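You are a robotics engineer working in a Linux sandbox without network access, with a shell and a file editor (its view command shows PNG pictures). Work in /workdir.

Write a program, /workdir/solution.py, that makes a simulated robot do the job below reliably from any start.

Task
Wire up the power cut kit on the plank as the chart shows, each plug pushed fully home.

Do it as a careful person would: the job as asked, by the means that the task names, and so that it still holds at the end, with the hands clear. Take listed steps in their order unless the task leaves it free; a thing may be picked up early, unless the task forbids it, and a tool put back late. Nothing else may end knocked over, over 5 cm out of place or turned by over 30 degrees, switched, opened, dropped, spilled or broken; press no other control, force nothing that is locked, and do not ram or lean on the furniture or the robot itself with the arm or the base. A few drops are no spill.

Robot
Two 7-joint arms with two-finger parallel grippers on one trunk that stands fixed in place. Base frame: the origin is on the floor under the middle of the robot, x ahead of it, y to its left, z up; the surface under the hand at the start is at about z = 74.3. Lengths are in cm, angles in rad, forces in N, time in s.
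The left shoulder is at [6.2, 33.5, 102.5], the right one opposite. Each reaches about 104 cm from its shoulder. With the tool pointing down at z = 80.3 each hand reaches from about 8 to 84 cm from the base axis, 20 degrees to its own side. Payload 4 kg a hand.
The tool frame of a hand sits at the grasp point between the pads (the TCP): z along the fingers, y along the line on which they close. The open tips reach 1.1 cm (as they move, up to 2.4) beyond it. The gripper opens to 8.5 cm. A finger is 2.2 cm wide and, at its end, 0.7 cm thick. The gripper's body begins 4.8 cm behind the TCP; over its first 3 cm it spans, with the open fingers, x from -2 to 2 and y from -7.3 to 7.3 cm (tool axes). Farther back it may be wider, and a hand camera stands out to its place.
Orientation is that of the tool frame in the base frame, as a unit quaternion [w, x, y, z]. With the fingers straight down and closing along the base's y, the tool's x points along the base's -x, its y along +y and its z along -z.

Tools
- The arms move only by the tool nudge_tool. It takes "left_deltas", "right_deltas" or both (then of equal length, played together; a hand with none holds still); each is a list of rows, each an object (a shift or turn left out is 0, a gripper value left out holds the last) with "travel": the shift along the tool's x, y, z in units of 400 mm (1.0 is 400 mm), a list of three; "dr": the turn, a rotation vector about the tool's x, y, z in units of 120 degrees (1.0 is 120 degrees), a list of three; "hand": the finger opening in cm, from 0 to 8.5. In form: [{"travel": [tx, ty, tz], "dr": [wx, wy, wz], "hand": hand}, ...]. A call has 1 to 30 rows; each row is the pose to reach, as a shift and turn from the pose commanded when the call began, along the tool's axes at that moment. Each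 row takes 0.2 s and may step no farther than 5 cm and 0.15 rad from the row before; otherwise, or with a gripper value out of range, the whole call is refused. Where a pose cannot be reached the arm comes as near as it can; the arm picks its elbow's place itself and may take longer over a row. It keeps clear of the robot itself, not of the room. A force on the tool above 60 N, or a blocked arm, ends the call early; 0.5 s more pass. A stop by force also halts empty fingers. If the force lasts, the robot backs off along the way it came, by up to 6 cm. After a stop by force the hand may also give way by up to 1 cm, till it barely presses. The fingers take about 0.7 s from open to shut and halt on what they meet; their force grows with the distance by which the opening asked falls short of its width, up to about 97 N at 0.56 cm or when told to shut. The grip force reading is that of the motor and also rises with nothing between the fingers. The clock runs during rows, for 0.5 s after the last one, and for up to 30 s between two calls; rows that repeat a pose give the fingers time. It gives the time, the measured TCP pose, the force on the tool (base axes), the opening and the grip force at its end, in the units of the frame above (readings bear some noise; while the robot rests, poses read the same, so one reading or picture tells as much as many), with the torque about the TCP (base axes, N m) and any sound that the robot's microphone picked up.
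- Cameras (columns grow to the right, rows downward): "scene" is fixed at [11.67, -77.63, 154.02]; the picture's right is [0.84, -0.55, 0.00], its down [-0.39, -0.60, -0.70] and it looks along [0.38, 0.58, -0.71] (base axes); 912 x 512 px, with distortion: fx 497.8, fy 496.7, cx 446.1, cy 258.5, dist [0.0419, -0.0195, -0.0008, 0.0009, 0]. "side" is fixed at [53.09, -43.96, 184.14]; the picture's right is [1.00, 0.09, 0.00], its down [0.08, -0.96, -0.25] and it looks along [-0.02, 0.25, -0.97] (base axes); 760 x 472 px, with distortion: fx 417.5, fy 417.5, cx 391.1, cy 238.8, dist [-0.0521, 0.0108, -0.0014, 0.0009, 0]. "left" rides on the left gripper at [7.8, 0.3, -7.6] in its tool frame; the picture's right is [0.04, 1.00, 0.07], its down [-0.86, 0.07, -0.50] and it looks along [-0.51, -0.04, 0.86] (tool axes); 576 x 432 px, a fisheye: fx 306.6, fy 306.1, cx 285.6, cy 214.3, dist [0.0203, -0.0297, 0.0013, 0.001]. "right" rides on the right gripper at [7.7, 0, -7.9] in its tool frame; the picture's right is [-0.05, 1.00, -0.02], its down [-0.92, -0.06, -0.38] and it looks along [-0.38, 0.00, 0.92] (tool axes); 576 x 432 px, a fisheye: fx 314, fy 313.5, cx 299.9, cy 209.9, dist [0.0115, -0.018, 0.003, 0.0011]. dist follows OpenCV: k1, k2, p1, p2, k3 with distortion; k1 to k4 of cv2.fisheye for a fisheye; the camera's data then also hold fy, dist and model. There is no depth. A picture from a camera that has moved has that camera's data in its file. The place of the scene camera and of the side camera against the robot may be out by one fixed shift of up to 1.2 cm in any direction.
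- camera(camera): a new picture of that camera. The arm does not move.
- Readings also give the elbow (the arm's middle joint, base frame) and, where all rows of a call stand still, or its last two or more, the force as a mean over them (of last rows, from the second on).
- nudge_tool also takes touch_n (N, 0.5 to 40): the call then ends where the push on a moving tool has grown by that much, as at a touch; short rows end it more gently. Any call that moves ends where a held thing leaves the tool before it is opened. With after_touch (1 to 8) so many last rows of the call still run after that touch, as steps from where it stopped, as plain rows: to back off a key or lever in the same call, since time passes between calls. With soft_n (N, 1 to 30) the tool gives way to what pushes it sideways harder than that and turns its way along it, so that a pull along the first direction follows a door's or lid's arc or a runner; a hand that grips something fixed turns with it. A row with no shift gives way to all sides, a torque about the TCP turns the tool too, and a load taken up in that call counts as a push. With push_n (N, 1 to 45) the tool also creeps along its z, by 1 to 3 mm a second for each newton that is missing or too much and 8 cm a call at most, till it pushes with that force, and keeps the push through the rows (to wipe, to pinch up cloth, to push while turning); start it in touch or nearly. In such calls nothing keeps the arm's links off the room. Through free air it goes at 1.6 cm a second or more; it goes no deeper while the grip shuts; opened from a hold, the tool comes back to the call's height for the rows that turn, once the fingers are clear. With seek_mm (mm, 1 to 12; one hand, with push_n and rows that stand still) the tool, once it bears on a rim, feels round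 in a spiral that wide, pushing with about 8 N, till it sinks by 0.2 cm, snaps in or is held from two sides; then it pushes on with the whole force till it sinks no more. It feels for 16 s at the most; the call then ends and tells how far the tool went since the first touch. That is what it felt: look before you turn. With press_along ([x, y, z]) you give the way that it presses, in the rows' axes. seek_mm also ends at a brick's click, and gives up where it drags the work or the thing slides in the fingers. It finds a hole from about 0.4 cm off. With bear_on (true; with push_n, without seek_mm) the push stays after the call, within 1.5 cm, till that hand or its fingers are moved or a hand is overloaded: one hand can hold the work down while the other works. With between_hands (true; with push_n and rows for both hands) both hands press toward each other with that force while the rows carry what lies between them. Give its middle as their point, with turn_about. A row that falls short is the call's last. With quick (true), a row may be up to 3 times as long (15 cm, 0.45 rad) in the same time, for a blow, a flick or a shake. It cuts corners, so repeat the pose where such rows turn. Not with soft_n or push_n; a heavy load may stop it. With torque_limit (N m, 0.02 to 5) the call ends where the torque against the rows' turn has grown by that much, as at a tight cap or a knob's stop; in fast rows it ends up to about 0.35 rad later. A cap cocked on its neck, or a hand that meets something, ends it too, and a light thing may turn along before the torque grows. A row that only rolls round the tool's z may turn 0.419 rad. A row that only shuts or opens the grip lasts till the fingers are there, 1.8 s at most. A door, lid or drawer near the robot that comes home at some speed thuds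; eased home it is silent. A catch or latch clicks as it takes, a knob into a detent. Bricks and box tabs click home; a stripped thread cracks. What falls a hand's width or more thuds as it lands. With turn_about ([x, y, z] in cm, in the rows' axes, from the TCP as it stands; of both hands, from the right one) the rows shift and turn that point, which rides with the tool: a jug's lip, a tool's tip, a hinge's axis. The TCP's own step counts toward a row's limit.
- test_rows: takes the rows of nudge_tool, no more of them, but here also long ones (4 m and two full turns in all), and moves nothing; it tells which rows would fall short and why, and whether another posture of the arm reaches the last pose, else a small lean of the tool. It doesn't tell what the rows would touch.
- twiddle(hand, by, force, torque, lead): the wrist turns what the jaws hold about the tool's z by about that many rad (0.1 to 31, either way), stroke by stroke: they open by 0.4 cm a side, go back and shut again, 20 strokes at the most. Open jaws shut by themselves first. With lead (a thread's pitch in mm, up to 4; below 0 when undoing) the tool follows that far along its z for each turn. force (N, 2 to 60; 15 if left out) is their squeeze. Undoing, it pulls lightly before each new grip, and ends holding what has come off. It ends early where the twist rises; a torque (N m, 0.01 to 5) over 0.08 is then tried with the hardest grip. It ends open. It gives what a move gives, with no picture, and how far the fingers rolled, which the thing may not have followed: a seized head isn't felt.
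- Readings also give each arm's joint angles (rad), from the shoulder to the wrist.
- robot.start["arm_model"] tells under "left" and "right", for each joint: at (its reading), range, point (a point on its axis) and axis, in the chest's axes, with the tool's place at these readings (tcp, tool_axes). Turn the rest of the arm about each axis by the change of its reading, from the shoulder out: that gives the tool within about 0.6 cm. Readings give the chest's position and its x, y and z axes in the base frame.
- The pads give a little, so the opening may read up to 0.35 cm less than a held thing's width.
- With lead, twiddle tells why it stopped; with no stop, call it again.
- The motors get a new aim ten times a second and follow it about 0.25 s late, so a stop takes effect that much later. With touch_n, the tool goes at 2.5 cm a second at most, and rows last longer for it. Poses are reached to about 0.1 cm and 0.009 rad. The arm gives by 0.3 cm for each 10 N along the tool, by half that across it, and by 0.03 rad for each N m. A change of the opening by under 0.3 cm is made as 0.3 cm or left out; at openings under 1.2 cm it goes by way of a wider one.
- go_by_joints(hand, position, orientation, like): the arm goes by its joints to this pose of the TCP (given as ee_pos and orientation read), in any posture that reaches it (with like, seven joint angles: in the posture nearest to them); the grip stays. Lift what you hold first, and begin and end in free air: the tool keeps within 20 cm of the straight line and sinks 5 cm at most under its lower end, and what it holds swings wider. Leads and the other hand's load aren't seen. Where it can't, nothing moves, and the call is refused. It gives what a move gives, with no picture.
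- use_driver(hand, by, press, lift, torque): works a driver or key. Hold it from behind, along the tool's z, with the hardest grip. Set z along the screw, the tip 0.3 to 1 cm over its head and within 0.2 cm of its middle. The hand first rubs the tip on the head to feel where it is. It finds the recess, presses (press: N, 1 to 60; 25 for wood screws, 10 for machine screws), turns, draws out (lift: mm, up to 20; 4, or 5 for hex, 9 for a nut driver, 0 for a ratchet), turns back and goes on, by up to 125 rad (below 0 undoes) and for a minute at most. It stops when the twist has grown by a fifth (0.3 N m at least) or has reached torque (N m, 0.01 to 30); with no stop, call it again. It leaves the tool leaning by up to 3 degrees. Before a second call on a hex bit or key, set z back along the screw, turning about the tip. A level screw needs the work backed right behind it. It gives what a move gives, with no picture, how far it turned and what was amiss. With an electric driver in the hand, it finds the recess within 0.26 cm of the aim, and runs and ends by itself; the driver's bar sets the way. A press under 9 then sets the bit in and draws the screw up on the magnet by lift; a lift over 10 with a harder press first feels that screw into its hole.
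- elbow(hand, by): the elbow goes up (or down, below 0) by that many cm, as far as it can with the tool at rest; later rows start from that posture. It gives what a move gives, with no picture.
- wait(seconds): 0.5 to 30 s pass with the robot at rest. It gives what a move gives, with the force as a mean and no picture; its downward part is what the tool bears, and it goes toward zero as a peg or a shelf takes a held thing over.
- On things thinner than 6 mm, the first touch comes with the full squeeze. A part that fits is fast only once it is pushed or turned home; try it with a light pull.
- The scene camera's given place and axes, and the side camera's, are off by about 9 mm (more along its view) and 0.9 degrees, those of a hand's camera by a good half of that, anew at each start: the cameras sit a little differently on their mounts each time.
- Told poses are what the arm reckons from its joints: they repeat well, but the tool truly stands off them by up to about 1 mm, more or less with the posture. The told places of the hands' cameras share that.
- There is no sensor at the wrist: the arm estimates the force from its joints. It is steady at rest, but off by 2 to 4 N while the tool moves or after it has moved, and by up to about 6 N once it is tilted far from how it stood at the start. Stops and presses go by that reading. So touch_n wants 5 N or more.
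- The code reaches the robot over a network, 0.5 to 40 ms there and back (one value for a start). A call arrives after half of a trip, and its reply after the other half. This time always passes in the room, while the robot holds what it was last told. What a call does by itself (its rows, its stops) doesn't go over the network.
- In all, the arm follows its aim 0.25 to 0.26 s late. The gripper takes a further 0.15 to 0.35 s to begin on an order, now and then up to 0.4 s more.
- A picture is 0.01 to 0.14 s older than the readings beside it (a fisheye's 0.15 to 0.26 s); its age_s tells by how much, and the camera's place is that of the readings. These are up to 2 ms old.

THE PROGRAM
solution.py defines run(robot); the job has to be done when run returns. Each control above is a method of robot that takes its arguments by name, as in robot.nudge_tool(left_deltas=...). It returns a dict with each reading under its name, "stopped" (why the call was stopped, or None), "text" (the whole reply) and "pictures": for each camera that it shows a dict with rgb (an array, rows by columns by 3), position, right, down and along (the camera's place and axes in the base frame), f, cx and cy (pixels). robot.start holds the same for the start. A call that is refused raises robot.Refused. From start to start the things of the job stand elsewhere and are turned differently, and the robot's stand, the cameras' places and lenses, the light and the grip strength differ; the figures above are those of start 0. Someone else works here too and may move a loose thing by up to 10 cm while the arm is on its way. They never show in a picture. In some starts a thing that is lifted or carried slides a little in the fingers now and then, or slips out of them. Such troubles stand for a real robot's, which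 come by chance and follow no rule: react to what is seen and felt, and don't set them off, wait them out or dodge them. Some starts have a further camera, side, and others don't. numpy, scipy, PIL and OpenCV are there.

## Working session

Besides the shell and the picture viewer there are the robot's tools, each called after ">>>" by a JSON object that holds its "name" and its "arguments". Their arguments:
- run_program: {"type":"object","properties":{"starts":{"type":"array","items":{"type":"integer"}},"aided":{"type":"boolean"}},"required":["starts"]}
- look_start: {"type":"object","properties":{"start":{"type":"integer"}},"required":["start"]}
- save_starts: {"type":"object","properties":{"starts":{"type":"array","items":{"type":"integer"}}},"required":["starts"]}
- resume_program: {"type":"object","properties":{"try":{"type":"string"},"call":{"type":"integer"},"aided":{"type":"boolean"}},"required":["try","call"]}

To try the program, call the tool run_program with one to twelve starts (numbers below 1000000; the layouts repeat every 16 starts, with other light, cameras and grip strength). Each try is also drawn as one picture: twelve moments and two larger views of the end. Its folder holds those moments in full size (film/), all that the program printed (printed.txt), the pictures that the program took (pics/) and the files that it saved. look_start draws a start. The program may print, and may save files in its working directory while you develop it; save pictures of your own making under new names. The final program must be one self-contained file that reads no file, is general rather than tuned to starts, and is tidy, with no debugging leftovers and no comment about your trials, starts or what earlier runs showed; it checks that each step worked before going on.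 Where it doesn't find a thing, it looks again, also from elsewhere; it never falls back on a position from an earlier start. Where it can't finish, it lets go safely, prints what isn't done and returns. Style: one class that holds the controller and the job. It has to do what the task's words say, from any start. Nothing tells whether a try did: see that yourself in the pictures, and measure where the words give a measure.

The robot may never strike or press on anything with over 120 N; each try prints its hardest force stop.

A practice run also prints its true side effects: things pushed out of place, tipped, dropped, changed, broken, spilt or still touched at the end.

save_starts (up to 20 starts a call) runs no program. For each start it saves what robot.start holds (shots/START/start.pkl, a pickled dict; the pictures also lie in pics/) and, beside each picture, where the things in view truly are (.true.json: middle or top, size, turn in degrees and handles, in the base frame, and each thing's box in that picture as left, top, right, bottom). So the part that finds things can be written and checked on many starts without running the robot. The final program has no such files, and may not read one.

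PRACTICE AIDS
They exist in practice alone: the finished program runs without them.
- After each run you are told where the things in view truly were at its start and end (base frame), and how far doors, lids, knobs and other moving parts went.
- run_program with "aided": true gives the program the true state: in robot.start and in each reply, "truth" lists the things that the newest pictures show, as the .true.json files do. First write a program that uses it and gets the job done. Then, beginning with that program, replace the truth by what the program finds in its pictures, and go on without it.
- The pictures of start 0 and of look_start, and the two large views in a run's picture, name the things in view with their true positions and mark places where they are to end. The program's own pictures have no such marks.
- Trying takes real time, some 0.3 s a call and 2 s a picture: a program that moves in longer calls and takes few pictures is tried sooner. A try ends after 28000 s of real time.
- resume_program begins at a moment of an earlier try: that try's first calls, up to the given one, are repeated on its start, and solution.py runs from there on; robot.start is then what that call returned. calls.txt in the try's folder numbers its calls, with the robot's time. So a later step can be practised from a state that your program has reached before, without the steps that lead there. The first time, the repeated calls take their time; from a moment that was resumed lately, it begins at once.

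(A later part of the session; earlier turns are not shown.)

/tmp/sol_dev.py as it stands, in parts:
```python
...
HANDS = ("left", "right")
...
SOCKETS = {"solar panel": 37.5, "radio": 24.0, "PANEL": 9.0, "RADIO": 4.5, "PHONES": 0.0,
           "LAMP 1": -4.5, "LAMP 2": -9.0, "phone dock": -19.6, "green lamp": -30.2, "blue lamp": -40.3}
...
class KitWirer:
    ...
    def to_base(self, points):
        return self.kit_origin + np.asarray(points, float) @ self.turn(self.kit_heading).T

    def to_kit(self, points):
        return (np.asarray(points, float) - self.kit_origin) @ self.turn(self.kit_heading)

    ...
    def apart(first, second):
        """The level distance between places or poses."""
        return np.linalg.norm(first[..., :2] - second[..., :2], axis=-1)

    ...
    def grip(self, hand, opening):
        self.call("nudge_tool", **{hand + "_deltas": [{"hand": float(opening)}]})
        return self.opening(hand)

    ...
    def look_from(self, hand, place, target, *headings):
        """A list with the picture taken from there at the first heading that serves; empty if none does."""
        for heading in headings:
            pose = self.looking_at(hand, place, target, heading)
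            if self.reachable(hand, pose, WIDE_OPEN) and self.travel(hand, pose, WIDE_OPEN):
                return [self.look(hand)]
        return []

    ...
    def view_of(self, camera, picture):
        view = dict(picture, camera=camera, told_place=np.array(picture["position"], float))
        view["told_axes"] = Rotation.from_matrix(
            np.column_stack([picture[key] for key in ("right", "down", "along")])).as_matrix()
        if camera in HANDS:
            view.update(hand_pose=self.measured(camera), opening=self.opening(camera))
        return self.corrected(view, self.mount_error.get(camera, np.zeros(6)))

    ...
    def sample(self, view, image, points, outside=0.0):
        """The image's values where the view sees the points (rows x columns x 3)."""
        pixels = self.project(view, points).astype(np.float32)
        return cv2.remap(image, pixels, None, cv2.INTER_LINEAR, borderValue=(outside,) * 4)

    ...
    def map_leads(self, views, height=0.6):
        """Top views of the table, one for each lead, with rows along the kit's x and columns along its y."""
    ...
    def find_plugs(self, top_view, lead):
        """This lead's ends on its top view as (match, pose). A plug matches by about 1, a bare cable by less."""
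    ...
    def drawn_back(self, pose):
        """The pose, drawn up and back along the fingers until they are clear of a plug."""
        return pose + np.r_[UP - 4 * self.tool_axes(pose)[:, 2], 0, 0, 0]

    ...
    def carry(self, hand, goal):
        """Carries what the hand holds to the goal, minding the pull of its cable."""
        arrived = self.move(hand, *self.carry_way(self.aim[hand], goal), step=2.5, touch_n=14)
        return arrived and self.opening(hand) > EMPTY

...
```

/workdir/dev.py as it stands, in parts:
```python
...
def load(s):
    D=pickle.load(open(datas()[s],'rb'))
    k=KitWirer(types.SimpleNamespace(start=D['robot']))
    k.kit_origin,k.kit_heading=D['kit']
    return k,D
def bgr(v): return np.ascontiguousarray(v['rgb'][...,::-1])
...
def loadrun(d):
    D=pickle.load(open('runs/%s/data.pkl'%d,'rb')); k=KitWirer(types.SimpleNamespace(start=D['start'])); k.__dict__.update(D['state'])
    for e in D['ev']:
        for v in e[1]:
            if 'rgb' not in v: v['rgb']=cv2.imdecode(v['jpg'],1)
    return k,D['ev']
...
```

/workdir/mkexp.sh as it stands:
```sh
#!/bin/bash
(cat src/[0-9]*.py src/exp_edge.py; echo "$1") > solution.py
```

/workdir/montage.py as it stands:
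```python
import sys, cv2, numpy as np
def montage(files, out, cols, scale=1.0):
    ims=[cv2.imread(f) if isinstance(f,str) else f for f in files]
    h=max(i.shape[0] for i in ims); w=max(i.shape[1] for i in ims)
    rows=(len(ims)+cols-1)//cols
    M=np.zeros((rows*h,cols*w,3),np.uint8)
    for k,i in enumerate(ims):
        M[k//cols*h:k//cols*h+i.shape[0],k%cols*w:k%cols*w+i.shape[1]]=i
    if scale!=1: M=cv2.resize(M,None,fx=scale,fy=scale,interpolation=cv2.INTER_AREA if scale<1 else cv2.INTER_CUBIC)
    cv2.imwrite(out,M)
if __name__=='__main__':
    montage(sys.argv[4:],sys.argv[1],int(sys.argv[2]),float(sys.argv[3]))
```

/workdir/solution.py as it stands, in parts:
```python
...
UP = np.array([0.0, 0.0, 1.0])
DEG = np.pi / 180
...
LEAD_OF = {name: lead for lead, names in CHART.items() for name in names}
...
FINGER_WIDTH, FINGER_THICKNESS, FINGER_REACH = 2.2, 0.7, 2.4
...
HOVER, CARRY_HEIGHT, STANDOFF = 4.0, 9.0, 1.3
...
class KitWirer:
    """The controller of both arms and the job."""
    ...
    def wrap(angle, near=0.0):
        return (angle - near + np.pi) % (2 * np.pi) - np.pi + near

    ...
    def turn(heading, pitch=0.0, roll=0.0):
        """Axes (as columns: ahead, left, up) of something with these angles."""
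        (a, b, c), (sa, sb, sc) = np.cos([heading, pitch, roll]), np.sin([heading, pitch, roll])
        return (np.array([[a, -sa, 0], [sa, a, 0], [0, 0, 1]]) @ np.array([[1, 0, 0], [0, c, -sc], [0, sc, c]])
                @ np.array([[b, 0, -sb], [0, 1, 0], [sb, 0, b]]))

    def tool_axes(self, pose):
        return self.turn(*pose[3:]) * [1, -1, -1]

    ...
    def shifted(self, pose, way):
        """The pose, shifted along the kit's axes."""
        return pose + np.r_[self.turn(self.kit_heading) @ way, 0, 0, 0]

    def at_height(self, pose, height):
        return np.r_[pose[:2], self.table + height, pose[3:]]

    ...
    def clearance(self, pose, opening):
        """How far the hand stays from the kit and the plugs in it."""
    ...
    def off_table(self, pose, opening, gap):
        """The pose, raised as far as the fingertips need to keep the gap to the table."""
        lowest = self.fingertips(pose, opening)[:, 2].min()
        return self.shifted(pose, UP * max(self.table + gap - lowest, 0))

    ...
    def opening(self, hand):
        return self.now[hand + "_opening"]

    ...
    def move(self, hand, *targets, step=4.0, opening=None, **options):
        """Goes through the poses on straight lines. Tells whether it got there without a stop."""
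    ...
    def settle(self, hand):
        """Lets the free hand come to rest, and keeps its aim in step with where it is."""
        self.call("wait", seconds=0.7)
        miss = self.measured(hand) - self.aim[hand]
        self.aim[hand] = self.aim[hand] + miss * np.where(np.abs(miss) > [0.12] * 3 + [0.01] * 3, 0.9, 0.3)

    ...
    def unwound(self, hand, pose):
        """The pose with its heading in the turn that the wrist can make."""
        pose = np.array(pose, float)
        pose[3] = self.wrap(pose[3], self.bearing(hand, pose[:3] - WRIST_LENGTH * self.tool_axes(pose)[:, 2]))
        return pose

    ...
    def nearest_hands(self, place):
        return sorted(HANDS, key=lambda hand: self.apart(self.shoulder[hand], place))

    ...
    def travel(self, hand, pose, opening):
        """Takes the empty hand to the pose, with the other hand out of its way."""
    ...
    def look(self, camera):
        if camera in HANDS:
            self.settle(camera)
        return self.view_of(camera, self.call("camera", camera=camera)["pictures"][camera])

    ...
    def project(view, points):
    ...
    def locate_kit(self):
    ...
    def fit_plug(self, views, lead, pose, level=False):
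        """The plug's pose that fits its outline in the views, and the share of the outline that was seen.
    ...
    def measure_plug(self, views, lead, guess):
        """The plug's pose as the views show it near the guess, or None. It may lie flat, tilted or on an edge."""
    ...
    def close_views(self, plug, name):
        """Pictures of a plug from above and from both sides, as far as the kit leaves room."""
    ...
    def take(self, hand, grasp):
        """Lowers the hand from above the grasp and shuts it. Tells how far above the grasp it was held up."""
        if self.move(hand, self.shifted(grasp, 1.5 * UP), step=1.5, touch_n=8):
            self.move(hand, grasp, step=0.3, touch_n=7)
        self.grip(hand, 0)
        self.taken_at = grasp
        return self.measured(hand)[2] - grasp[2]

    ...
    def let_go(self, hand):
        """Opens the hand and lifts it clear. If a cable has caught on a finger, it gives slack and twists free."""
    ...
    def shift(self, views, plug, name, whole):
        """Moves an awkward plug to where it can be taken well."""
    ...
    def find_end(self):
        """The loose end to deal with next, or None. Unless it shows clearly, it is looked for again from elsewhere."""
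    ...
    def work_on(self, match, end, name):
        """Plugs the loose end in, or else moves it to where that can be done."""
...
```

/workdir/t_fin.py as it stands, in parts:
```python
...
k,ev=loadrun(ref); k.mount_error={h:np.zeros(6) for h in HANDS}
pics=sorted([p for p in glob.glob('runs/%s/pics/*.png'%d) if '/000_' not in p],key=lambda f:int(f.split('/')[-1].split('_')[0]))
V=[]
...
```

```bash
cd /workdir && cat > t_116.py <<'E'
import sys,json
from dev import *
d='038_start116'
k,ev=loadrun('037_start84'); k.mount_error={h:np.zeros(6) for h in HANDS}
k.kit_origin=np.array([70.68,-2.31,73.37]); k.kit_heading=0.0275; k.table=73.37
pics=sorted([p for p in glob.glob('runs/%s/pics/*.png'%d) if '/000_' not in p],key=lambda f:int(f.split('/')[-1].split('_')[0]))
V=[]
for p in pics:
    j=json.load(open(p[:-3]+'json')); h=p.split('_')[-1][:-4]; v=k.view_of(h,j); v['file']=p; v['at']=k.to_kit(v['place']); V.append(v)
def rgb(v): v['rgb']=cv2.imread(v['file'])[...,::-1].copy(); return v
S=[(i,v) for i,v in enumerate(V) if np.linalg.norm(v['at']-[-12,12,36])<1.5]
print(len(S)); ims=[]
for i,v in S[:1]+S[7:42]:
    x=np.arange(2,-30,-.17); u=np.arange(22,-24,-.17)
    im=k.sample(v,bgr(rgb(v)),k.to_base(np.stack(np.broadcast_arrays(x[:,None],u[None],.5),-1))); cv2.putText(im,str(i),(3,180),0,.5,(0,255,255),1); ims.append(im)
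montage(ims,'v/b.png',6)
E
python3 t_116.py
```

```text
46
```

View /workdir/v/b.png

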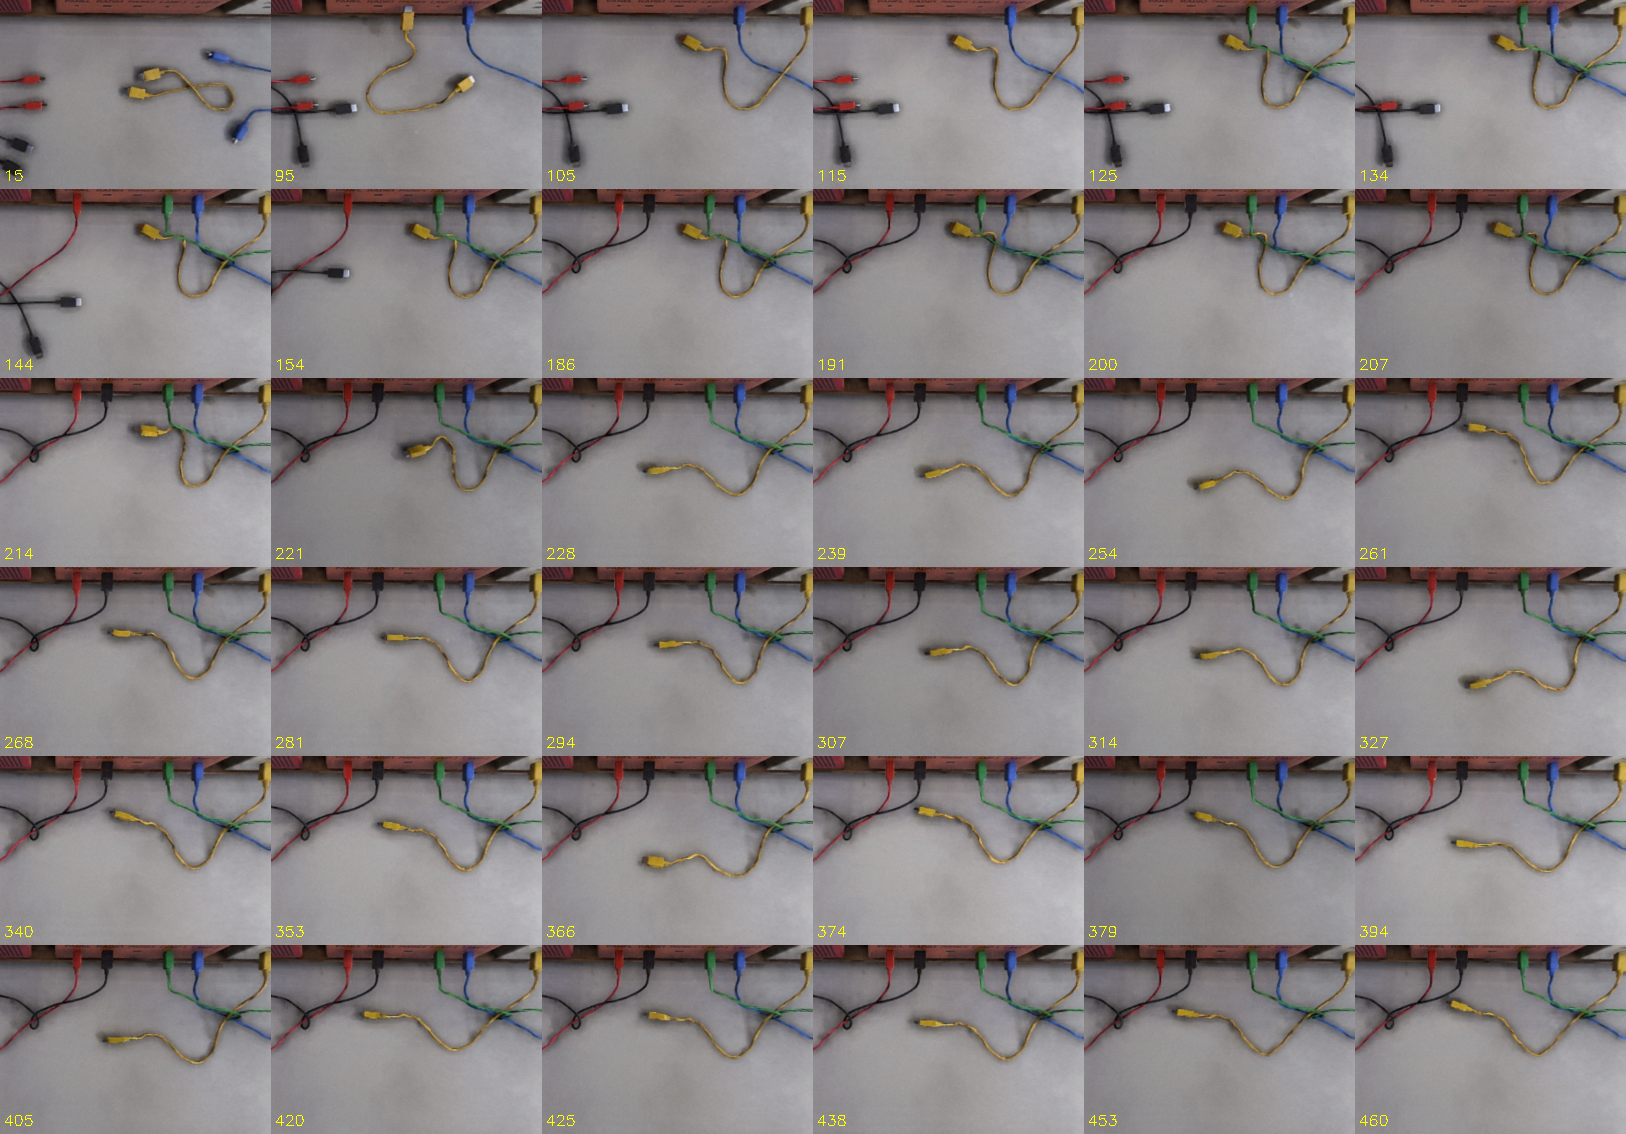

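```bash
cd /workdir && python3 - <<'E'
import json,glob
f=sorted(glob.glob('shots/*/pics/*side.true.json')+glob.glob('shots/*/*side*.true.json'))
print(len(f)); j=json.load(open(f[0])); T=j if isinstance(j,list) else j.get('things',j)
print([t for t in T if 'yellow' in t['name']])
for p in f:
    s=int(p.split('/')[1])
    if s<48:
        j=json.load(open(p)); T=j if isinstance(j,list) else j.get('things',j)
        P=[t for t in T if t['name'].endswith('plug')]
        import numpy as np
        for t in P:
            if t['name'].startswith('yellow'):
                d=min(np.linalg.norm(np.subtract(t['centre'],u['centre'])) for u in P if u is not t)
                if d>7 and 48<t['centre'][0]<60: print(s,t['centre'],t['yaw'],round(d,1))
E
cat src/30_cam.py | sed -n 1,46p; sed -n '/def locate_kit/,$p' src/45_sock.py
```

```text
76
[{'name': 'yellow lead', 'centre': [43.9, -7.4, 74.6], 'corners': [[46.4, 1.7, 74.8], [46.4, 1.7, 74.8], [40.3, -11.8, 74.7], [43.8, -14.0, 74.8]], 'top_z': 74.9, 'box': [355, 176, 384, 229]}, {'name': 'yellow plug', 'centre': [47.3, 3.5, 74.8], 'size': [1.7, 1.0, 4.4], 'yaw': -25.0, 'tilt': 90, 'foot_top_z': [74.3, 75.3], 'box': [381, 163, 392, 176]}, {'name': 'yellow plug', 'centre': [47.4, -0.3, 74.8], 'size': [1.7, 1.0, 4.4], 'yaw': -13.0, 'tilt': 90, 'foot_top_z': [74.3, 75.3], 'box': [381, 175, 390, 190]}]
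21 [56.1, 16.0, 74.7] -4.0 9.0
5 [56.0, 16.0, 74.7] -3.0 9.0

    # ------------------------------------------------------------------- cameras

    def view_of(self, camera, picture):
        view = dict(picture, camera=camera, told_place=np.array(picture["position"], float))
        view["told_axes"] = Rotation.from_matrix(
            np.column_stack([picture[key] for key in ("right", "down", "along")])).as_matrix()
        if camera in HANDS:
            view.update(hand_pose=self.measured(camera), opening=self.opening(camera))
        return self.corrected(view, self.mount_error.get(camera, np.zeros(6)))

    @staticmethod
    def corrected(view, error):
        """The view with its camera shifted and turned by the error of its mount."""
        return dict(view, place=view["told_place"] + view["told_axes"] @ error[:3],
                    axes=view["told_axes"] @ cv2.Rodrigues(np.array(error[3:]))[0])

    def look(self, camera):
        if camera in HANDS:
            self.settle(camera)
        return self.view_of(camera, self.call("camera", camera=camera)["pictures"][camera])

    @staticmethod
    def project(view, points):
        x, y, z = np.moveaxis((np.asarray(points, float) - view["place"]) @ view["axes"], -1, 0)
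        k = np.r_[view.get("dist", ()), np.zeros(5)]
        radius = np.hypot(x, y) + 1e-9
        angle = np.arctan2(radius, z)
        if view.get("model") == "fisheye":
            s = angle * angle
            gain = angle * (1 + s * (k[0] + s * (k[1] + s * (k[2] + s * k[3])))) / radius
            u, v = x * gain, y * gain
        else:
            x, y = x / np.maximum(z, 1e-3), y / np.maximum(z, 1e-3)
            s = x * x + y * y
            gain = 1 + s * (k[0] + s * (k[1] + s * k[4]))
            u = x * gain + 2 * k[2] * x * y + k[3] * (s + 2 * x * x)
            v = y * gain + 2 * k[3] * x * y + k[2] * (s + 2 * y * y)
        pixels = np.stack([u * view["f"] + view["cx"], v * view.get("fy", view["f"]) + view["cy"]], -1)
        return np.where(angle[..., None] < 1.2, pixels, -1000.0)

    def sample(self, view, image, points, outside=0.0):
        """The image's values where the view sees the points (rows x columns x 3)."""
        pixels = self.project(view, points).astype(np.float32)
        return cv2.remap(image, pixels, None, cv2.INTER_LINEAR, borderValue=(outside,) * 4)

    def locate_kit(self):
        views = [self.view_of(camera, picture) for camera, picture in self.robot.start["pictures"].items()]
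        for hand in HANDS:
            if not self.straighten(hand, self.rest_pose(hand)):
                self.park(hand)
        for inward in (10, 22, 30):
            if self.find_kit(views) and self.measure_kit():
                return True
            for hand in HANDS:
                pose = self.rest_pose(hand)
                self.move(hand, *self.over_the_top(hand, pose + [6, -inward * np.sign(pose[1]), 4, 0, 20 * DEG, 0]))
            views = [self.look(view["camera"]) for view in views]
        return self.find_kit(views) and self.measure_kit()
```

```bash
cd /workdir && cat > src/exp_edge.py <<'E'

np.set_printoptions(precision=1,suppress=True,linewidth=200)
def run(robot):
    k=KitWirer(robot); k.locate_kit(); ims=[]; LEAD='yellow'
    ne=k.next_end
    def only():
        k.ends=[e for e in k.ends if LEAD_OF[e[2]]==LEAD]; return ne()
    k.next_end=only
    for i in range(6):
        if not k.plugged: k.work_on(*k.find_end())
    m,p,name=k.find_end(); V=k.close_views(p,name); q=k.measure_plug(V,LEAD,p); k.shift(V,p if q is None else q,name,q is not None)
    m,p,name=k.find_end(); h=k.nearest_hands(p)[0]
    def see(p):
        V=k.close_views(p,name); V.append(k.look(V[-1]['camera']))
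        t=min([t for t in k.now['truth'] if t['name']==LEAD+' plug'],key=lambda t:t['centre'][2])
        hd=(t['yaw']+90)*DEG; hd=min((hd,hd+np.pi),key=lambda a:abs(k.wrap(a-p[3])))
        p=np.r_[t['centre'],k.wrap(hd,p[3]),0,0]; V=V[:3]
        F=sorted([k.fit_plug(V,LEAD,p+[0,0,0,0,0,r*DEG]) for r in (-60,-30,0,30,60,90)],key=lambda f:-f[1])
        print('plug',k.to_kit(p[:3]),round((p[3]-k.kit_heading)/DEG),np.array(t['foot_top_z'])-k.table,t['tilt'],[(round(f[0][5]/DEG),round(float(f[1]),2)) for f in F[:3]])
        u,w=k.project(V[1],p[:3]).astype(int); ims.append(cv2.getRectSubPix(V[1]['rgb'][...,::-1].copy(),(160,240),(float(u),float(w+40)))); cv2.imwrite('exp.png',np.hstack(ims))
        return F[0][0]
    def do(p,kind,roll):
        back=2.45 if kind=='boot' else 0; op=1.5 if back else 2.8
        g=np.r_[p[:3],p[3],0,-np.sign(roll)*27*DEG*(back>0)]; g[:3]-=back*k.turn(p[3])[:,0]+(FINGER_REACH-(.1 if back else .7))*k.tool_axes(g)[:,2]
        g=k.unwound(h,k.off_table(k.at_height(g,0),op,0 if back else .1))
        k.travel(h,k.shifted(g,HOVER*UP),op); k.settle(h); k.take(h,g); print(kind,roll,'open',k.opening(h),end=' ')
        q=np.r_[g[:3]+2*k.tool_axes(g)[:,2],g[3],0,roll*DEG]; q[:3]-=2*k.tool_axes(q)[:,2]; q=k.off_table(q,2,1.0)
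        while k.clearance(q,3)<.3: q=k.shifted(q,[-1,0,0])
        print(k.move(h,np.r_[q[:3],g[3:]],q,step=2,touch_n=14),end=' '); k.let_go(h); return see(p)
    p=see(p)
    for kind,roll in [('boot',55)]*3+[('body',45)]*2+[('body',-45)]*2+[('boot',-55)]*2: p=do(p,kind,roll)
E
cat src/[0-9]*.py src/exp_edge.py > solution.py
```

```text
(no output)
```

>>> {"name": "run_program", "arguments": {"starts": [5,0,2], "aided": true}}

```text
start 5: the program ran to its end; ended at 716 s after 370 calls; force stops 0; side effects: none; picture: runs/040_start5/film.png
truly, at the start (base frame, cm): red lead middle [57.4, 29.1, 74.7]; red plug middle [64.9, 17.4, 74.8], turned -160.0 degrees; red plug middle [66.3, 24.4, 74.8], turned -150.0 degrees; black lead middle [51.7, 33.3, 74.5]; black plug middle [45.3, 27.3, 74.7], turned 130.0 degrees; black plug middle [47.2, 23.4, 74.7], turned 143.0 degrees; yellow lead middle [53.8, 4.3, 74.5]; yellow plug middle [46.6, 11.2, 74.7], turned 20.0 degrees; yellow plug middle [56.0, 16.0, 74.7], turned -3.0 degrees; green lead middle [53.3, -33.4, 74.6]; green plug middle [48.5, -45.9, 74.8], turned 178.0 degrees; green plug middle [65.8, -40.3, 74.8], turned -128.0 degrees; blue lead middle [54.9, -26.0, 74.5]; blue plug middle [50.9, -14.0, 74.8], turned 3.0 degrees; blue plug middle [58.9, -12.9, 74.8], turned -17.0 degrees
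truly, at the end (base frame, cm): red lead middle [57.4, 29.1, 74.7]; red plug middle [64.9, 17.4, 74.8], turned -160.0 degrees; red plug middle [66.3, 24.4, 74.8], turned -150.0 degrees; black lead middle [51.7, 33.3, 74.5]; black plug middle [45.3, 27.3, 74.7], turned 130.0 degrees; black plug middle [47.2, 23.4, 74.7], turned 143.0 degrees; yellow lead middle [56.7, -10.9, 75.6]; yellow plug middle [54.1, 4.0, 74.7], turned 4.0 degrees; yellow plug middle [69.4, -16.4, 78.9], turned -88.0 degrees; green lead middle [53.3, -33.4, 74.6]; green plug middle [48.5, -45.9, 74.8], turned 178.0 degrees; green plug middle [65.8, -40.3, 74.8], turned -128.0 degrees; blue lead middle [54.9, -26.0, 74.5]; blue plug middle [51.6, -13.9, 74.8], turned 2.0 degrees; blue plug middle [58.9, -12.9, 74.8], turned -17.0 degrees; wiring chart middle [98.7, 10.6, 95.6], turned -83.0 degrees
plug [-13.9   1.6   0.3] 84 [-0.2  0.8] 90 [(3, 0.91), (3, 0.9), (3, 0.9)]
boot 55 open 0.0 False plug [-13.8   1.5   0.3] 85 [-0.2  0.8] 90 [(0, 0.88), (0, 0.88), (0, 0.88)]
boot 55 open 0.0 False plug [-13.7   1.4   0.3] 84 [-0.2  0.8] 90 [(1, 0.89), (1, 0.89), (1, 0.88)]
boot 55 open 0.0 False plug [-13.5   1.4   0.3] 84 [-0.2  0.8] 90 [(1, 0.91), (1, 0.91), (1, 0.91)]
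body 45 open 1.64 False plug [-16.7   1.4   0.3] 98 [-0.2  0.8] 90 [(1, 0.86), (2, 0.86), (1, 0.86)]
body 45 open 1.64 True plug [-17.1   1.5   0.3] 101 [-0.2  0.8] 90 [(2, 0.86), (2, 0.86), (0, 0.84)]
body -45 open 1.64 True plug [-15.8   1.5   0.3] 94 [-0.2  0.8] 90 [(1, 0.87), (1, 0.87), (1, 0.87)]
body -45 open 1.64 True plug [-14.5   1.3   0.3] 88 [-0.2  0.8] 90 [(1, 0.89), (1, 0.89), (1, 0.89)]
boot -55 open 0.0 True plug [-15.    1.4   0.3] 89 [-0.2  0.8] 90 [(2, 0.88), (3, 0.87), (2, 0.87)]
boot -55 open 0.0 True plug [-15.6   1.5   0.3] 92 [-0.2  0.8] 90 [(5, 0.91), (4, 0.91), (4, 0.91)]

start 0: the program ran to its end; ended at 891 s after 409 calls; force stops 0; side effects: none; picture: runs/040_start0/film.png
truly, at the start (base frame, cm): red lead middle [59.0, 4.6, 74.6]; red plug middle [58.2, -6.4, 74.9], turned -161.0 degrees; red plug middle [60.3, -8.2, 74.9], turned -178.0 degrees; black lead middle [53.1, 20.3, 74.6]; black plug middle [43.0, 12.8, 74.8], turned 119.0 degrees; black plug middle [54.5, 12.3, 74.8], turned 163.0 degrees; yellow lead middle [43.9, -7.4, 74.6]; yellow plug middle [47.3, 3.5, 74.8], turned -25.0 degrees; yellow plug middle [47.4, -0.3, 74.8], turned -13.0 degrees; green lead middle [52.8, -50.4, 74.6]; green plug middle [42.1, -54.4, 74.9], turned 125.0 degrees; green plug middle [46.1, -60.6, 74.9], turned 123.0 degrees; blue lead middle [43.9, -18.3, 74.6]; blue plug middle [48.3, -6.3, 74.9], turned -31.0 degrees; blue plug middle [53.9, -10.2, 74.9], turned -73.0 degrees
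truly, at the end (base frame, cm): red lead middle [59.1, 4.6, 74.6]; red plug middle [58.2, -6.5, 74.9], turned -164.0 degrees; red plug middle [60.3, -8.2, 74.9], turned -178.0 degrees; black lead middle [53.1, 20.3, 74.6]; black plug middle [43.0, 12.8, 74.8], turned 119.0 degrees; black plug middle [54.5, 12.3, 74.8], turned 163.0 degrees; yellow lead middle [51.0, -9.6, 77.0]; yellow plug middle [64.0, -12.5, 79.0], turned -99.0 degrees; yellow plug middle [43.4, -0.1, 75.1], turned 52.0 degrees; green lead middle [52.8, -50.4, 74.6]; green plug middle [42.1, -54.4, 74.9], turned 125.0 degrees; green plug middle [46.1, -60.6, 74.9], turned 123.0 degrees; blue lead middle [42.6, -15.8, 74.5]; blue plug middle [50.1, -5.5, 74.9], turned -49.0 degrees; blue plug middle [54.7, -9.7, 74.9], turned -61.0 degrees
plug [-12.3  14.6   0.7] 65 [-0.1  1.6] 90 [(88, 0.87), (-37, 0.61), (25, 0.6)]
boot 55 open 0.71 False plug [-22.5  13.7   0.7] 111 [-0.1  1.6] 90 [(92, 0.88), (92, 0.88), (-47, 0.6)]
boot 55 open 0.0 False plug [-22.   14.5   0.7] 118 [-0.1  1.6] 90 [(92, 0.9), (92, 0.9), (-34, 0.6)]
boot 55 open 0.0 False plug [-22.   15.5   0.7] 113 [-0.1  1.6] 90 [(93, 0.9), (93, 0.9), (-32, 0.6)]
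body 45 open 0.96 True plug [-22.4  14.1   0.7] 112 [-0.1  1.6] 90 [(90, 0.83), (-86, 0.8), (-26, 0.6)]
body 45 open 0.96 True plug [-23.   11.3   0.7] 49 [-0.1  1.6] 90 [(6, 0.4), (-7, 0.34), (0, 0.31)]
body -45 open 0.0 False plug [-22.6  11.    0.7] 9 [-0.1  1.6] 90 [(91, 0.81), (-87, 0.68), (85, 0.65)]
body -45 open 0.96 True plug [-22.5  10.8   0.7] -21 [-0.1  1.6] 90 [(86, 0.75), (86, 0.75), (66, 0.63)]
boot -55 open 0.43 True plug [-23.3   9.9   0.7] -26 [-0.1  1.6] 90 [(89, 0.74), (40, 0.54), (-29, 0.48)]
boot -55 open 0.43 True plug [-23.4   9.2   0.7] -29 [-0.1  1.6] 90 [(85, 0.77), (22, 0.5), (24, 0.5)]

start 2: the program ran to its end; ended at 624 s after 368 calls; force stops 0; side effects: none; picture: runs/040_start2/film.png
truly, at the start (base frame, cm): red lead middle [59.1, 5.4, 73.6]; red plug middle [53.0, -5.7, 73.9], turned 152.0 degrees; red plug middle [60.8, -6.8, 73.9], turned -169.0 degrees; black lead middle [54.9, 13.5, 73.5]; black plug middle [47.7, 6.8, 73.8], turned 145.0 degrees; black plug middle [50.3, 4.3, 73.8], turned 147.0 degrees; yellow lead middle [58.5, -27.0, 73.5]; yellow plug middle [54.3, -17.8, 73.8], turned 12.0 degrees; yellow plug middle [58.6, -16.9, 73.8], turned 12.0 degrees; green lead middle [40.4, -28.8, 73.6]; green plug middle [35.0, -42.2, 73.9], turned 157.0 degrees; green plug middle [47.5, -36.9, 73.9], turned 172.0 degrees; blue lead middle [53.4, -40.8, 73.5]; blue plug middle [50.7, -29.0, 73.9], turned 5.0 degrees; blue plug middle [53.5, -27.4, 73.9], turned 1.0 degrees
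truly, at the end (base frame, cm): red lead middle [59.1, 5.4, 73.6]; red plug middle [53.0, -5.7, 73.9], turned 152.0 degrees; red plug middle [60.8, -6.8, 73.9], turned -169.0 degrees; black lead middle [54.9, 13.5, 73.5]; black plug middle [47.7, 6.8, 73.8], turned 145.0 degrees; black plug middle [50.3, 4.3, 73.8], turned 147.0 degrees; yellow lead middle [52.9, -31.4, 75.5]; yellow plug middle [45.0, -18.9, 73.8], turned 22.0 degrees; yellow plug middle [63.7, -36.6, 78.0], turned -105.0 degrees; green lead middle [40.4, -28.8, 73.6]; green plug middle [35.0, -42.2, 73.9], turned 157.0 degrees; green plug middle [47.5, -36.9, 73.9], turned 172.0 degrees; blue lead middle [53.4, -40.8, 73.5]; blue plug middle [50.7, -29.0, 73.9], turned 5.0 degrees; blue plug middle [53.5, -27.4, 73.9], turned 1.0 degrees; wiring chart middle [92.2, -35.8, 93.4], turned -111.0 degrees
plug [-13.5   0.7   0.5] 101 [-0.   1.1] 88 [(2, 0.88), (2, 0.88), (2, 0.88)]
boot 55 open 0.0 True plug [-10.    0.4   0.6] 88 [-0.   1.1] 87 [(-1, 0.82), (-2, 0.82), (-1, 0.81)]
boot 55 open 0.65 True plug [-22.7  -6.3   0.5] 122 [-0.  1.] 90 [(-36, 0.88), (-37, 0.87), (-36, 0.87)]
boot 55 open 0.0 True plug [-22.5  -5.7   0.5] 126 [-0.  1.] 90 [(-39, 0.82), (-39, 0.82), (108, 0.82)]
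body 45 open 1.67 True plug [-22.7  -6.3   0.5] 125 [-0.  1.] 90 [(-36, 0.85), (-68, 0.82), (-2, 0.81)]
body 45 open 1.67 True plug [-23.   -6.7   0.5] 126 [-0.  1.] 90 [(-38, 0.85), (1, 0.82), (1, 0.82)]
body -45 open 1.67 False plug [-23.   -6.5   0.5] 128 [-0.  1.] 90 [(-38, 0.84), (-39, 0.84), (109, 0.84)]
body -45 open 1.67 False plug [-22.9  -6.4   0.5] 128 [-0.  1.] 90 [(-41, 0.82), (-41, 0.82), (110, 0.82)]
boot -55 open 0.0 False plug [-23.3  -6.5   0.5] 124 [-0.  1.] 90 [(-38, 0.83), (-38, 0.83), (1, 0.78)]
boot -55 open 0.0 False plug [-23.7  -6.8   0.5] 126 [-0.  1.] 90 [(-40, 0.87), (-67, 0.84), (-1, 0.78)]
```

```bash
cd /workdir && cp final_v4.py solution.py; grep -n camera runs/040_start0/calls.txt | awk '{printf "%s(%s) ", $1,$2}' | sed -E 's/[0-9]+://g' | cut -c1-2500; ls runs/040_start0/pics | grep png | tr '\n' ' ' | sed 's/.png//g; s/_left/L/g; s/_right/R/g'
```

```text
5(20.1) 8(24.7) 11(27.7) 14(31.3) 17(35.6) 23(62.7) 29(82.2) 32(88.2) 35(91.1) 38(93.9) 44(119.2) 47(123.7) 53(138.2) 56(141.4) 60(147.7) 63(151.5) 67(160.5) 70(164.1) 76(178.0) 79(182.2) 106(243.3) 109(246.9) 112(250.2) 115(253.4) 119(259.7) 122(263.5) 128(282.1) 134(314.4) 137(317.4) 150(346.2) 153(349.4) 157(355.8) 160(358.8) 164(368.5) 167(371.5) 170(376.0) 172(377.2) 189(417.7) 192(420.7) 195(425.2) 197(426.5) 216(477.7) 219(482.7) 222(485.9) 224(487.2) 244(542.4) 247(548.2) 250(551.2) 252(552.5) 269(595.5) 277(618.8) 280(621.8) 282(623.1) 297(657.7) 300(661.4) 303(664.4) 305(665.7) 320(695.3) 323(698.1) 329(712.4) 331(713.7) 346(746.0) 349(750.1) 354(766.3) 356(767.6) 372(807.8) 375(811.8) 381(833.1) 383(834.4) 400(879.3) 403(883.2) 406(889.3) 408(890.5) 
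000L 000R 000_scene 000_side 008L 011L 015L 018L 022L 031L 039R 043R 046R 050R 058R 062R 070R 073R 078L 081L 086R 090R 097R 101R 132R 135R 138R 141R 146L 149L 156R 164R 167R 181R 184R 189L 192L 196R 199R 203R 205R 223R 227R 230R 232R 253R 256R 259R 261R 283R 286R 289R 291R 310R 319R 323R 325R 341R 344R 347R 349R 365R 368R 374R 376R 392R 395R 400R 402R 419R 422R 429R 431R 449R 452R 455R 457R 
```

View /workdir/runs/040_start0/exp.png

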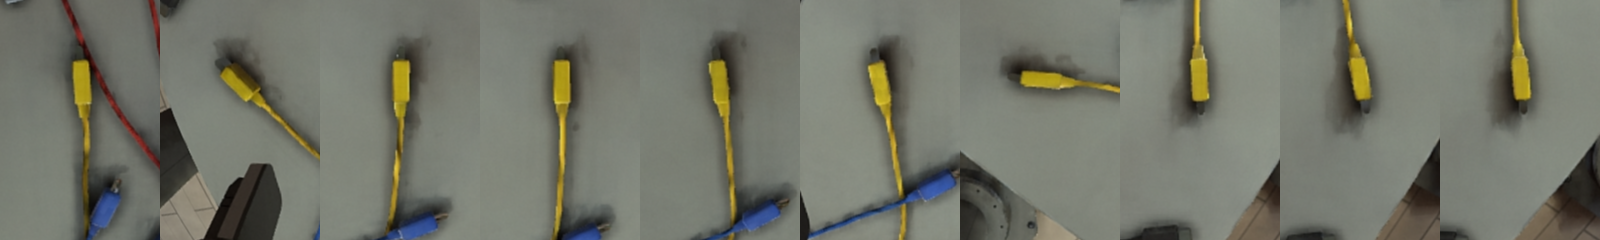

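```bash
cd /workdir && cat > src/exp_edge.py <<'E'

np.set_printoptions(precision=1,suppress=True,linewidth=200)
def run(robot):
    robot.start['pictures']={c:robot.camera(camera=c)['pictures'][c] for c in HANDS}
    k=KitWirer(robot); k.kit_origin=np.array(KIT[0]); k.kit_heading=KIT[1]; k.table=KIT[0][2]; h=HAND; ims=[]; name=NAME; LEAD=LEAD_OF[name]
    k.socket={n:k.to_base([0,y,4.75]) for n,y in SOCKETS.items()}
    def tr():
        v=k.look(h); return v,min([t for t in k.now['truth'] if t['name']==LEAD+' plug'],key=lambda t:t['centre'][2])
    def peek():
        v,t=tr(); print(np.array(t['foot_top_z'])-k.table,end='')
    def see(p):
        V=k.close_views(p,name); k.look(V[-1]['camera'])
        t=min([t for t in k.now['truth'] if t['name']==LEAD+' plug'],key=lambda t:t['centre'][2])
        hd=k.find_plugs(k.map_leads(V)[LEAD],LEAD); hd=min(hd,key=lambda e:k.apart(e[1],np.array(t['centre']))-e[0])[1][3]
        p=np.r_[t['centre'],hd,0,0]
        F=sorted([k.fit_plug(V,LEAD,p+[0,0,0,0,0,r*DEG]) for r in (-45,0,45,90)],key=lambda f:-f[1]); p=F[0][0]
        print(' plug',k.to_kit(p[:3]),round(k.wrap(p[3]-k.kit_heading)/DEG),np.array(t['foot_top_z'])-k.table,t['tilt'],[(round(f[0][5]/DEG),round(float(f[1]),2)) for f in F[:1]])
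        u,w=k.project(V[1],p[:3]).astype(int); ims.append(cv2.getRectSubPix(V[1]['rgb'][...,::-1].copy(),(160,240),(float(u),float(w+40)))); cv2.imwrite('exp.png',np.hstack(ims))
        return p
    def do(p,kind,roll):
        print(kind,roll,end=' '); left=np.r_[k.turn(p[3])[:,1],0,0,0]
        if kind=='push':
            g=k.unwound(h,np.r_[p[:2],k.table+1.15+FINGER_REACH,p[3],0,0]); s=-np.sign(roll)
            k.travel(h,k.shifted(g-2*s*left,HOVER*UP),0); k.settle(h); k.move(h,g-2*s*left,step=1,touch_n=8)
            for x in (-.5,.2,1,1.6): k.move(h,g+x*s*left,step=.3); peek()
            k.move(h,k.shifted(k.aim[h],3*UP),step=.5); peek()
        else:
            g=k.unwound(h,np.r_[p[:2],k.table+(.1 if kind=='body' else 1.0)+FINGER_REACH,p[3],0,0])
            k.travel(h,k.shifted(g,HOVER*UP),2.6); k.settle(h); k.take(h,g); print('open',k.opening(h),end=' ')
            q=np.r_[g[:3]+2*k.tool_axes(g)[:,2],g[3],0,roll*DEG]; q[:3]-=2*k.tool_axes(q)[:,2]; q=k.off_table(k.at_height(q,0),2 if kind=='body' else 1.5,1.0 if kind=='body' else .1)
            while k.clearance(q,3)<.3: q=k.shifted(q,[-1,0,0])
            print(k.move(h,k.shifted(g,UP*.5),q,step=2,touch_n=14),end=' '); peek(); k.grip(h,k.opening(h)+(1 if kind=='body' else .5)); peek()
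            e=k.drawn_back(q) if kind=='body' else q-3*np.sign(roll)*left
            for f in (.15,.3,.6,1): k.move(h,q+f*(e-q),step=.5); peek()
        k.move(h,k.at_height(k.aim[h],16)); return see(p)
    p=see(np.r_[k.to_base(AT[:3]),AT[3]*DEG+k.kit_heading,0,0])
    for kind,roll in PLAN:
        p=do(p,kind,roll)
        if p[2]-k.table<.6 and STOP: break
E
python3 - <<'E'
from dev import *
import glob
for d in sorted(glob.glob('runs/*_start0/data.pkl'))[-2:]:
    import pickle; D=pickle.load(open(d,'rb')); print(d,{a:b for a,b in D.get('state',{}).items() if a in('kit_heading','kit_origin','table')})
E
```

```text
runs/013_start0/data.pkl {'kit_heading': np.float64(-0.15309218163357305), 'table': np.float64(74.41731057544109), 'kit_origin': array([ 65.2 , -12.66,  74.42])}
runs/014_start0/data.pkl {'kit_heading': np.float64(-0.15282016353417735), 'table': np.float64(74.36134524397816), 'kit_origin': array([ 65.2 , -12.72,  74.36])}
```

```bash
cd /workdir && ./mkexp.sh "KIT=([65.2,-12.7,74.33],-0.153); HAND='right'; NAME='phone dock'; AT=(-12.3,14.6,.8,65); STOP=False; PLAN=[('body',45),('body',-45),('push',1),('push',-1),('top',50),('top',-50)]"
```

```text
(no output)
```

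>>> {"name": "resume_program", "arguments": {"try": "040_start0", "call": 172, "aided": true}}

```text
start 0: the program ran to its end; ended at 609 s after 213 calls; force stops 0; side effects: none; picture: runs/041_start0/film.png
truly, at the start (base frame, cm): red lead middle [59.0, 4.6, 74.6]; red plug middle [58.2, -6.4, 74.9], turned -161.0 degrees; red plug middle [60.3, -8.2, 74.9], turned -178.0 degrees; black lead middle [53.1, 20.3, 74.6]; black plug middle [43.0, 12.8, 74.8], turned 119.0 degrees; black plug middle [54.5, 12.3, 74.8], turned 163.0 degrees; yellow lead middle [43.9, -7.4, 74.6]; yellow plug middle [47.3, 3.5, 74.8], turned -25.0 degrees; yellow plug middle [47.4, -0.3, 74.8], turned -13.0 degrees; green lead middle [52.8, -50.4, 74.6]; green plug middle [42.1, -54.4, 74.9], turned 125.0 degrees; green plug middle [46.1, -60.6, 74.9], turned 123.0 degrees; blue lead middle [43.9, -18.3, 74.6]; blue plug middle [48.3, -6.3, 74.9], turned -31.0 degrees; blue plug middle [53.9, -10.2, 74.9], turned -73.0 degrees
truly, at the end (base frame, cm): red lead middle [59.7, 4.6, 74.6]; red plug middle [56.9, -6.4, 74.9], turned -171.0 degrees; red plug middle [60.3, -8.2, 74.9], turned -179.0 degrees; black lead middle [53.1, 20.3, 74.6]; black plug middle [43.0, 12.8, 74.8], turned 119.0 degrees; black plug middle [54.5, 12.3, 74.8], turned 163.0 degrees; yellow lead middle [50.9, -8.8, 77.1]; yellow plug middle [64.0, -12.5, 79.0], turned -99.0 degrees; yellow plug middle [45.5, 2.2, 75.1], turned 179.0 degrees; green lead middle [52.8, -50.4, 74.6]; green plug middle [42.1, -54.4, 74.9], turned 125.0 degrees; green plug middle [46.1, -60.6, 74.9], turned 123.0 degrees; blue lead middle [43.1, -15.5, 74.6]; blue plug middle [51.1, -5.0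, 74.9], turned -44.0 degrees; blue plug middle [54.7, -9.7, 74.9], turned -60.0 degrees; wiring chart middle [91.7, -10.1, 92.7], turned -103.0 degrees
 plug [-12.1  14.4   0.9] 77 [-0.   1.7] 90 [(89, 0.89)]
body 45 open 0.96 True [1.7 3.6][-0.   1.7][-0.   1.7][-0.   1.7][-0.   1.7][-0.   1.7] plug [-22.4  13.3   1. ] 120 [-0.   1.7] 90 [(94, 0.8)]
body -45 open 0.96 True [1.8 3.7][-0.   1.7][-0.   1.7][-0.   1.7][-0.   1.7][-0.   1.7] plug [-16.1  12.2   0.9] 91 [-0.   1.7] 90 [(91, 0.89)]
push 1 [-0.   1.7][-0.   1.7][-0.   1.7][-0.   1.7][-0.   1.7] plug [-13.   11.5   0.8] 68 [-0.   1.7] 90 [(89, 0.91)]
push -1 [-0.   1.8][-0.   1.9][-0.   1.4][-0.   1.3][-0.   1.7] plug [-13.4  11.7   0.8] 70 [-0.   1.7] 90 [(88, 0.89)]
top 50 open 0.96 True [0.3 2.1][-0.   1.7][-0.   1.7][-0.   1.7][-0.   1.7][-0.   1.7] plug [-22.4  11.2   0.8] 108 [-0.   1.7] 90 [(90, 0.9)]
top -50 open 0.96 True [0.2 2.1][-0.   1.7][-0.   1.7][-0.   1.7][-0.   1.7][-0.   1.7] plug [-21.5  11.7   0.8] 113 [-0.   1.7] 90 [(93, 0.87)]
```

```bash
cd /workdir && python3 - <<'E'
s=open('src/exp_edge.py').read()
a=s.index("    def do("); 
s=s[:a]+'''    def do(p,x,y,hd,roll):
        print((x,y,hd,roll),end=' ')
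        p[3]=k.wrap(p[3]); g=np.r_[p[:2],k.table+.1+FINGER_REACH,p[3],0,0]
        k.travel(h,k.shifted(g,HOVER*UP),2.8); k.settle(h); k.take(h,g); print('open',k.opening(h),end=' ')
        q=k.off_table(np.r_[k.to_base([x,y,0]),k.kit_heading+hd*DEG,0,roll*DEG*(k.opening(h)<1.2)],2,.3)
        print(k.carry(h,q),end=' '); k.let_go(h); return see(np.r_[q[:2],p[2],q[3],0,0])
    p=see(np.r_[k.to_base(AT[:3]),AT[3]*DEG+k.kit_heading,0,0])
    for a in PLAN: p=do(p,*a)
'''
s=s.replace("u,w=k.project(V[1],p[:3]).astype(int); ims.append(cv2.getRectSubPix(V[1]['rgb'][...,::-1].copy(),(160,240),(float(u),float(w+40)))); cv2.imwrite('exp.png',np.hstack(ims))",
"v=k.look_from(h,(-12,Y,32),(-14,Y,0),0,.8,-.8)[0]; ims.append(v['rgb'][70:350,90:510,::-1]); cv2.imwrite('exp.png',np.vstack([np.hstack((ims+[0*ims[0]]*3)[i:i+4]) for i in range(0,len(ims),4)]))")
open('src/exp_edge.py','w').write(s)
E
./mkexp.sh "KIT=([65.2,-12.7,74.33],-0.153); HAND='right'; NAME='phone dock'; AT=(-12.3,14.6,.8,65); Y=-2; PLAN=[(-14,10,0,0),(-14,10,-60,0),(-22,8,70,0),(-14,3,20,0),(-14,-8,0,0),(-14,-18,-50,0),(-20,-20,-70,0)]"
```

```text
(no output)
```

>>> {"name": "resume_program", "arguments": {"try": "040_start0", "call": 172, "aided": true}}

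```text
start 0: the program ran to its end; ended at 692 s after 189 calls; force stops 0; side effects: none; picture: runs/042_start0/film.png
truly, at the start (base frame, cm): red lead middle [59.0, 4.6, 74.6]; red plug middle [58.2, -6.4, 74.9], turned -161.0 degrees; red plug middle [60.3, -8.2, 74.9], turned -178.0 degrees; black lead middle [53.1, 20.3, 74.6]; black plug middle [43.0, 12.8, 74.8], turned 119.0 degrees; black plug middle [54.5, 12.3, 74.8], turned 163.0 degrees; yellow lead middle [43.9, -7.4, 74.6]; yellow plug middle [47.3, 3.5, 74.8], turned -25.0 degrees; yellow plug middle [47.4, -0.3, 74.8], turned -13.0 degrees; green lead middle [52.8, -50.4, 74.6]; green plug middle [42.1, -54.4, 74.9], turned 125.0 degrees; green plug middle [46.1, -60.6, 74.9], turned 123.0 degrees; blue lead middle [43.9, -18.3, 74.6]; blue plug middle [48.3, -6.3, 74.9], turned -31.0 degrees; blue plug middle [53.9, -10.2, 74.9], turned -73.0 degrees
truly, at the end (base frame, cm): red lead middle [59.7, 4.7, 74.6]; red plug middle [56.6, -6.4, 74.9], turned -176.0 degrees; red plug middle [60.3, -8.2, 74.9], turned -180.0 degrees; black lead middle [53.1, 20.3, 74.6]; black plug middle [43.0, 12.8, 74.8], turned 119.0 degrees; black plug middle [54.5, 12.3, 74.8], turned 163.0 degrees; yellow lead middle [50.5, -18.4, 76.5]; yellow plug middle [64.0, -12.5, 79.0], turned -98.0 degrees; yellow plug middle [44.1, -28.0, 75.3], turned 33.0 degrees; green lead middle [52.8, -50.4, 74.6]; green plug middle [42.1, -54.4, 74.9], turned 125.0 degrees; green plug middle [46.1, -60.6, 74.9], turned 123.0 degrees; blue lead middle [46.9, -23.1, 74.6]; blue plug middle [56.8, -14.6, 74.9], turned -46.0 degrees; blue plug middle [57.2, -16.2, 74.9], turned -62.0 degrees
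 plug [-12.1  14.4   0.9] 76 [-0.   1.7] 90 [(88, 0.87)]
(-14, 10, 0, 0) open 0.96 True  plug [-12.9  10.    1. ] 48 [-0.   1.9] 90 [(62, 0.86)]
(-14, 10, -60, 0) open 0.96 True  plug [-13.2   9.2   1.3] 6 [-0.   1.9] 90 [(77, 0.75)]
(-22, 8, 70, 0) open 0.0 False  plug [-12.4   9.4   0.9] 10 [-0.   1.9] 90 [(66, 0.83)]
(-14, 3, 20, 0) open 0.99 False  plug [-13.6   3.8   1. ] 25 [-0.   1.9] 90 [(65, 0.88)]
(-14, -8, 0, 0) open 0.96 True  plug [-14.6  -7.6   1.2] -9 [-0.2  2.5] 78 [(100, 0.81)]
(-14, -18, -50, 0) open 0.96 True  plug [-14.1 -15.4   1.2] -15 [-0.1  2.3] 81 [(-51, 0.87)]
(-20, -20, -70, 0) open 1.89 True  plug [-18.7 -18.4   1.1] -50 [0.1 2. ] 85 [(-19, 0.83)]
```

View /workdir/runs/042_start0/exp.png

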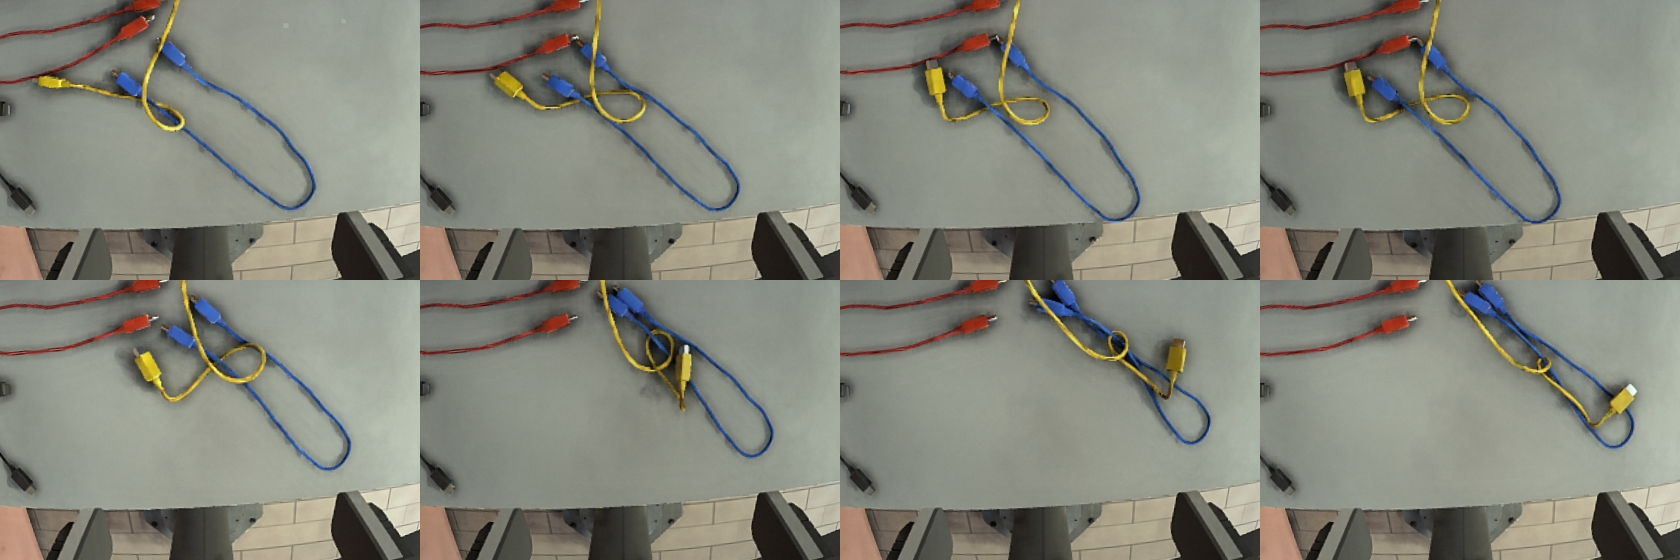

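```bash
cd /workdir && cp final_v4.py solution.py
```

```text
(no output)
```

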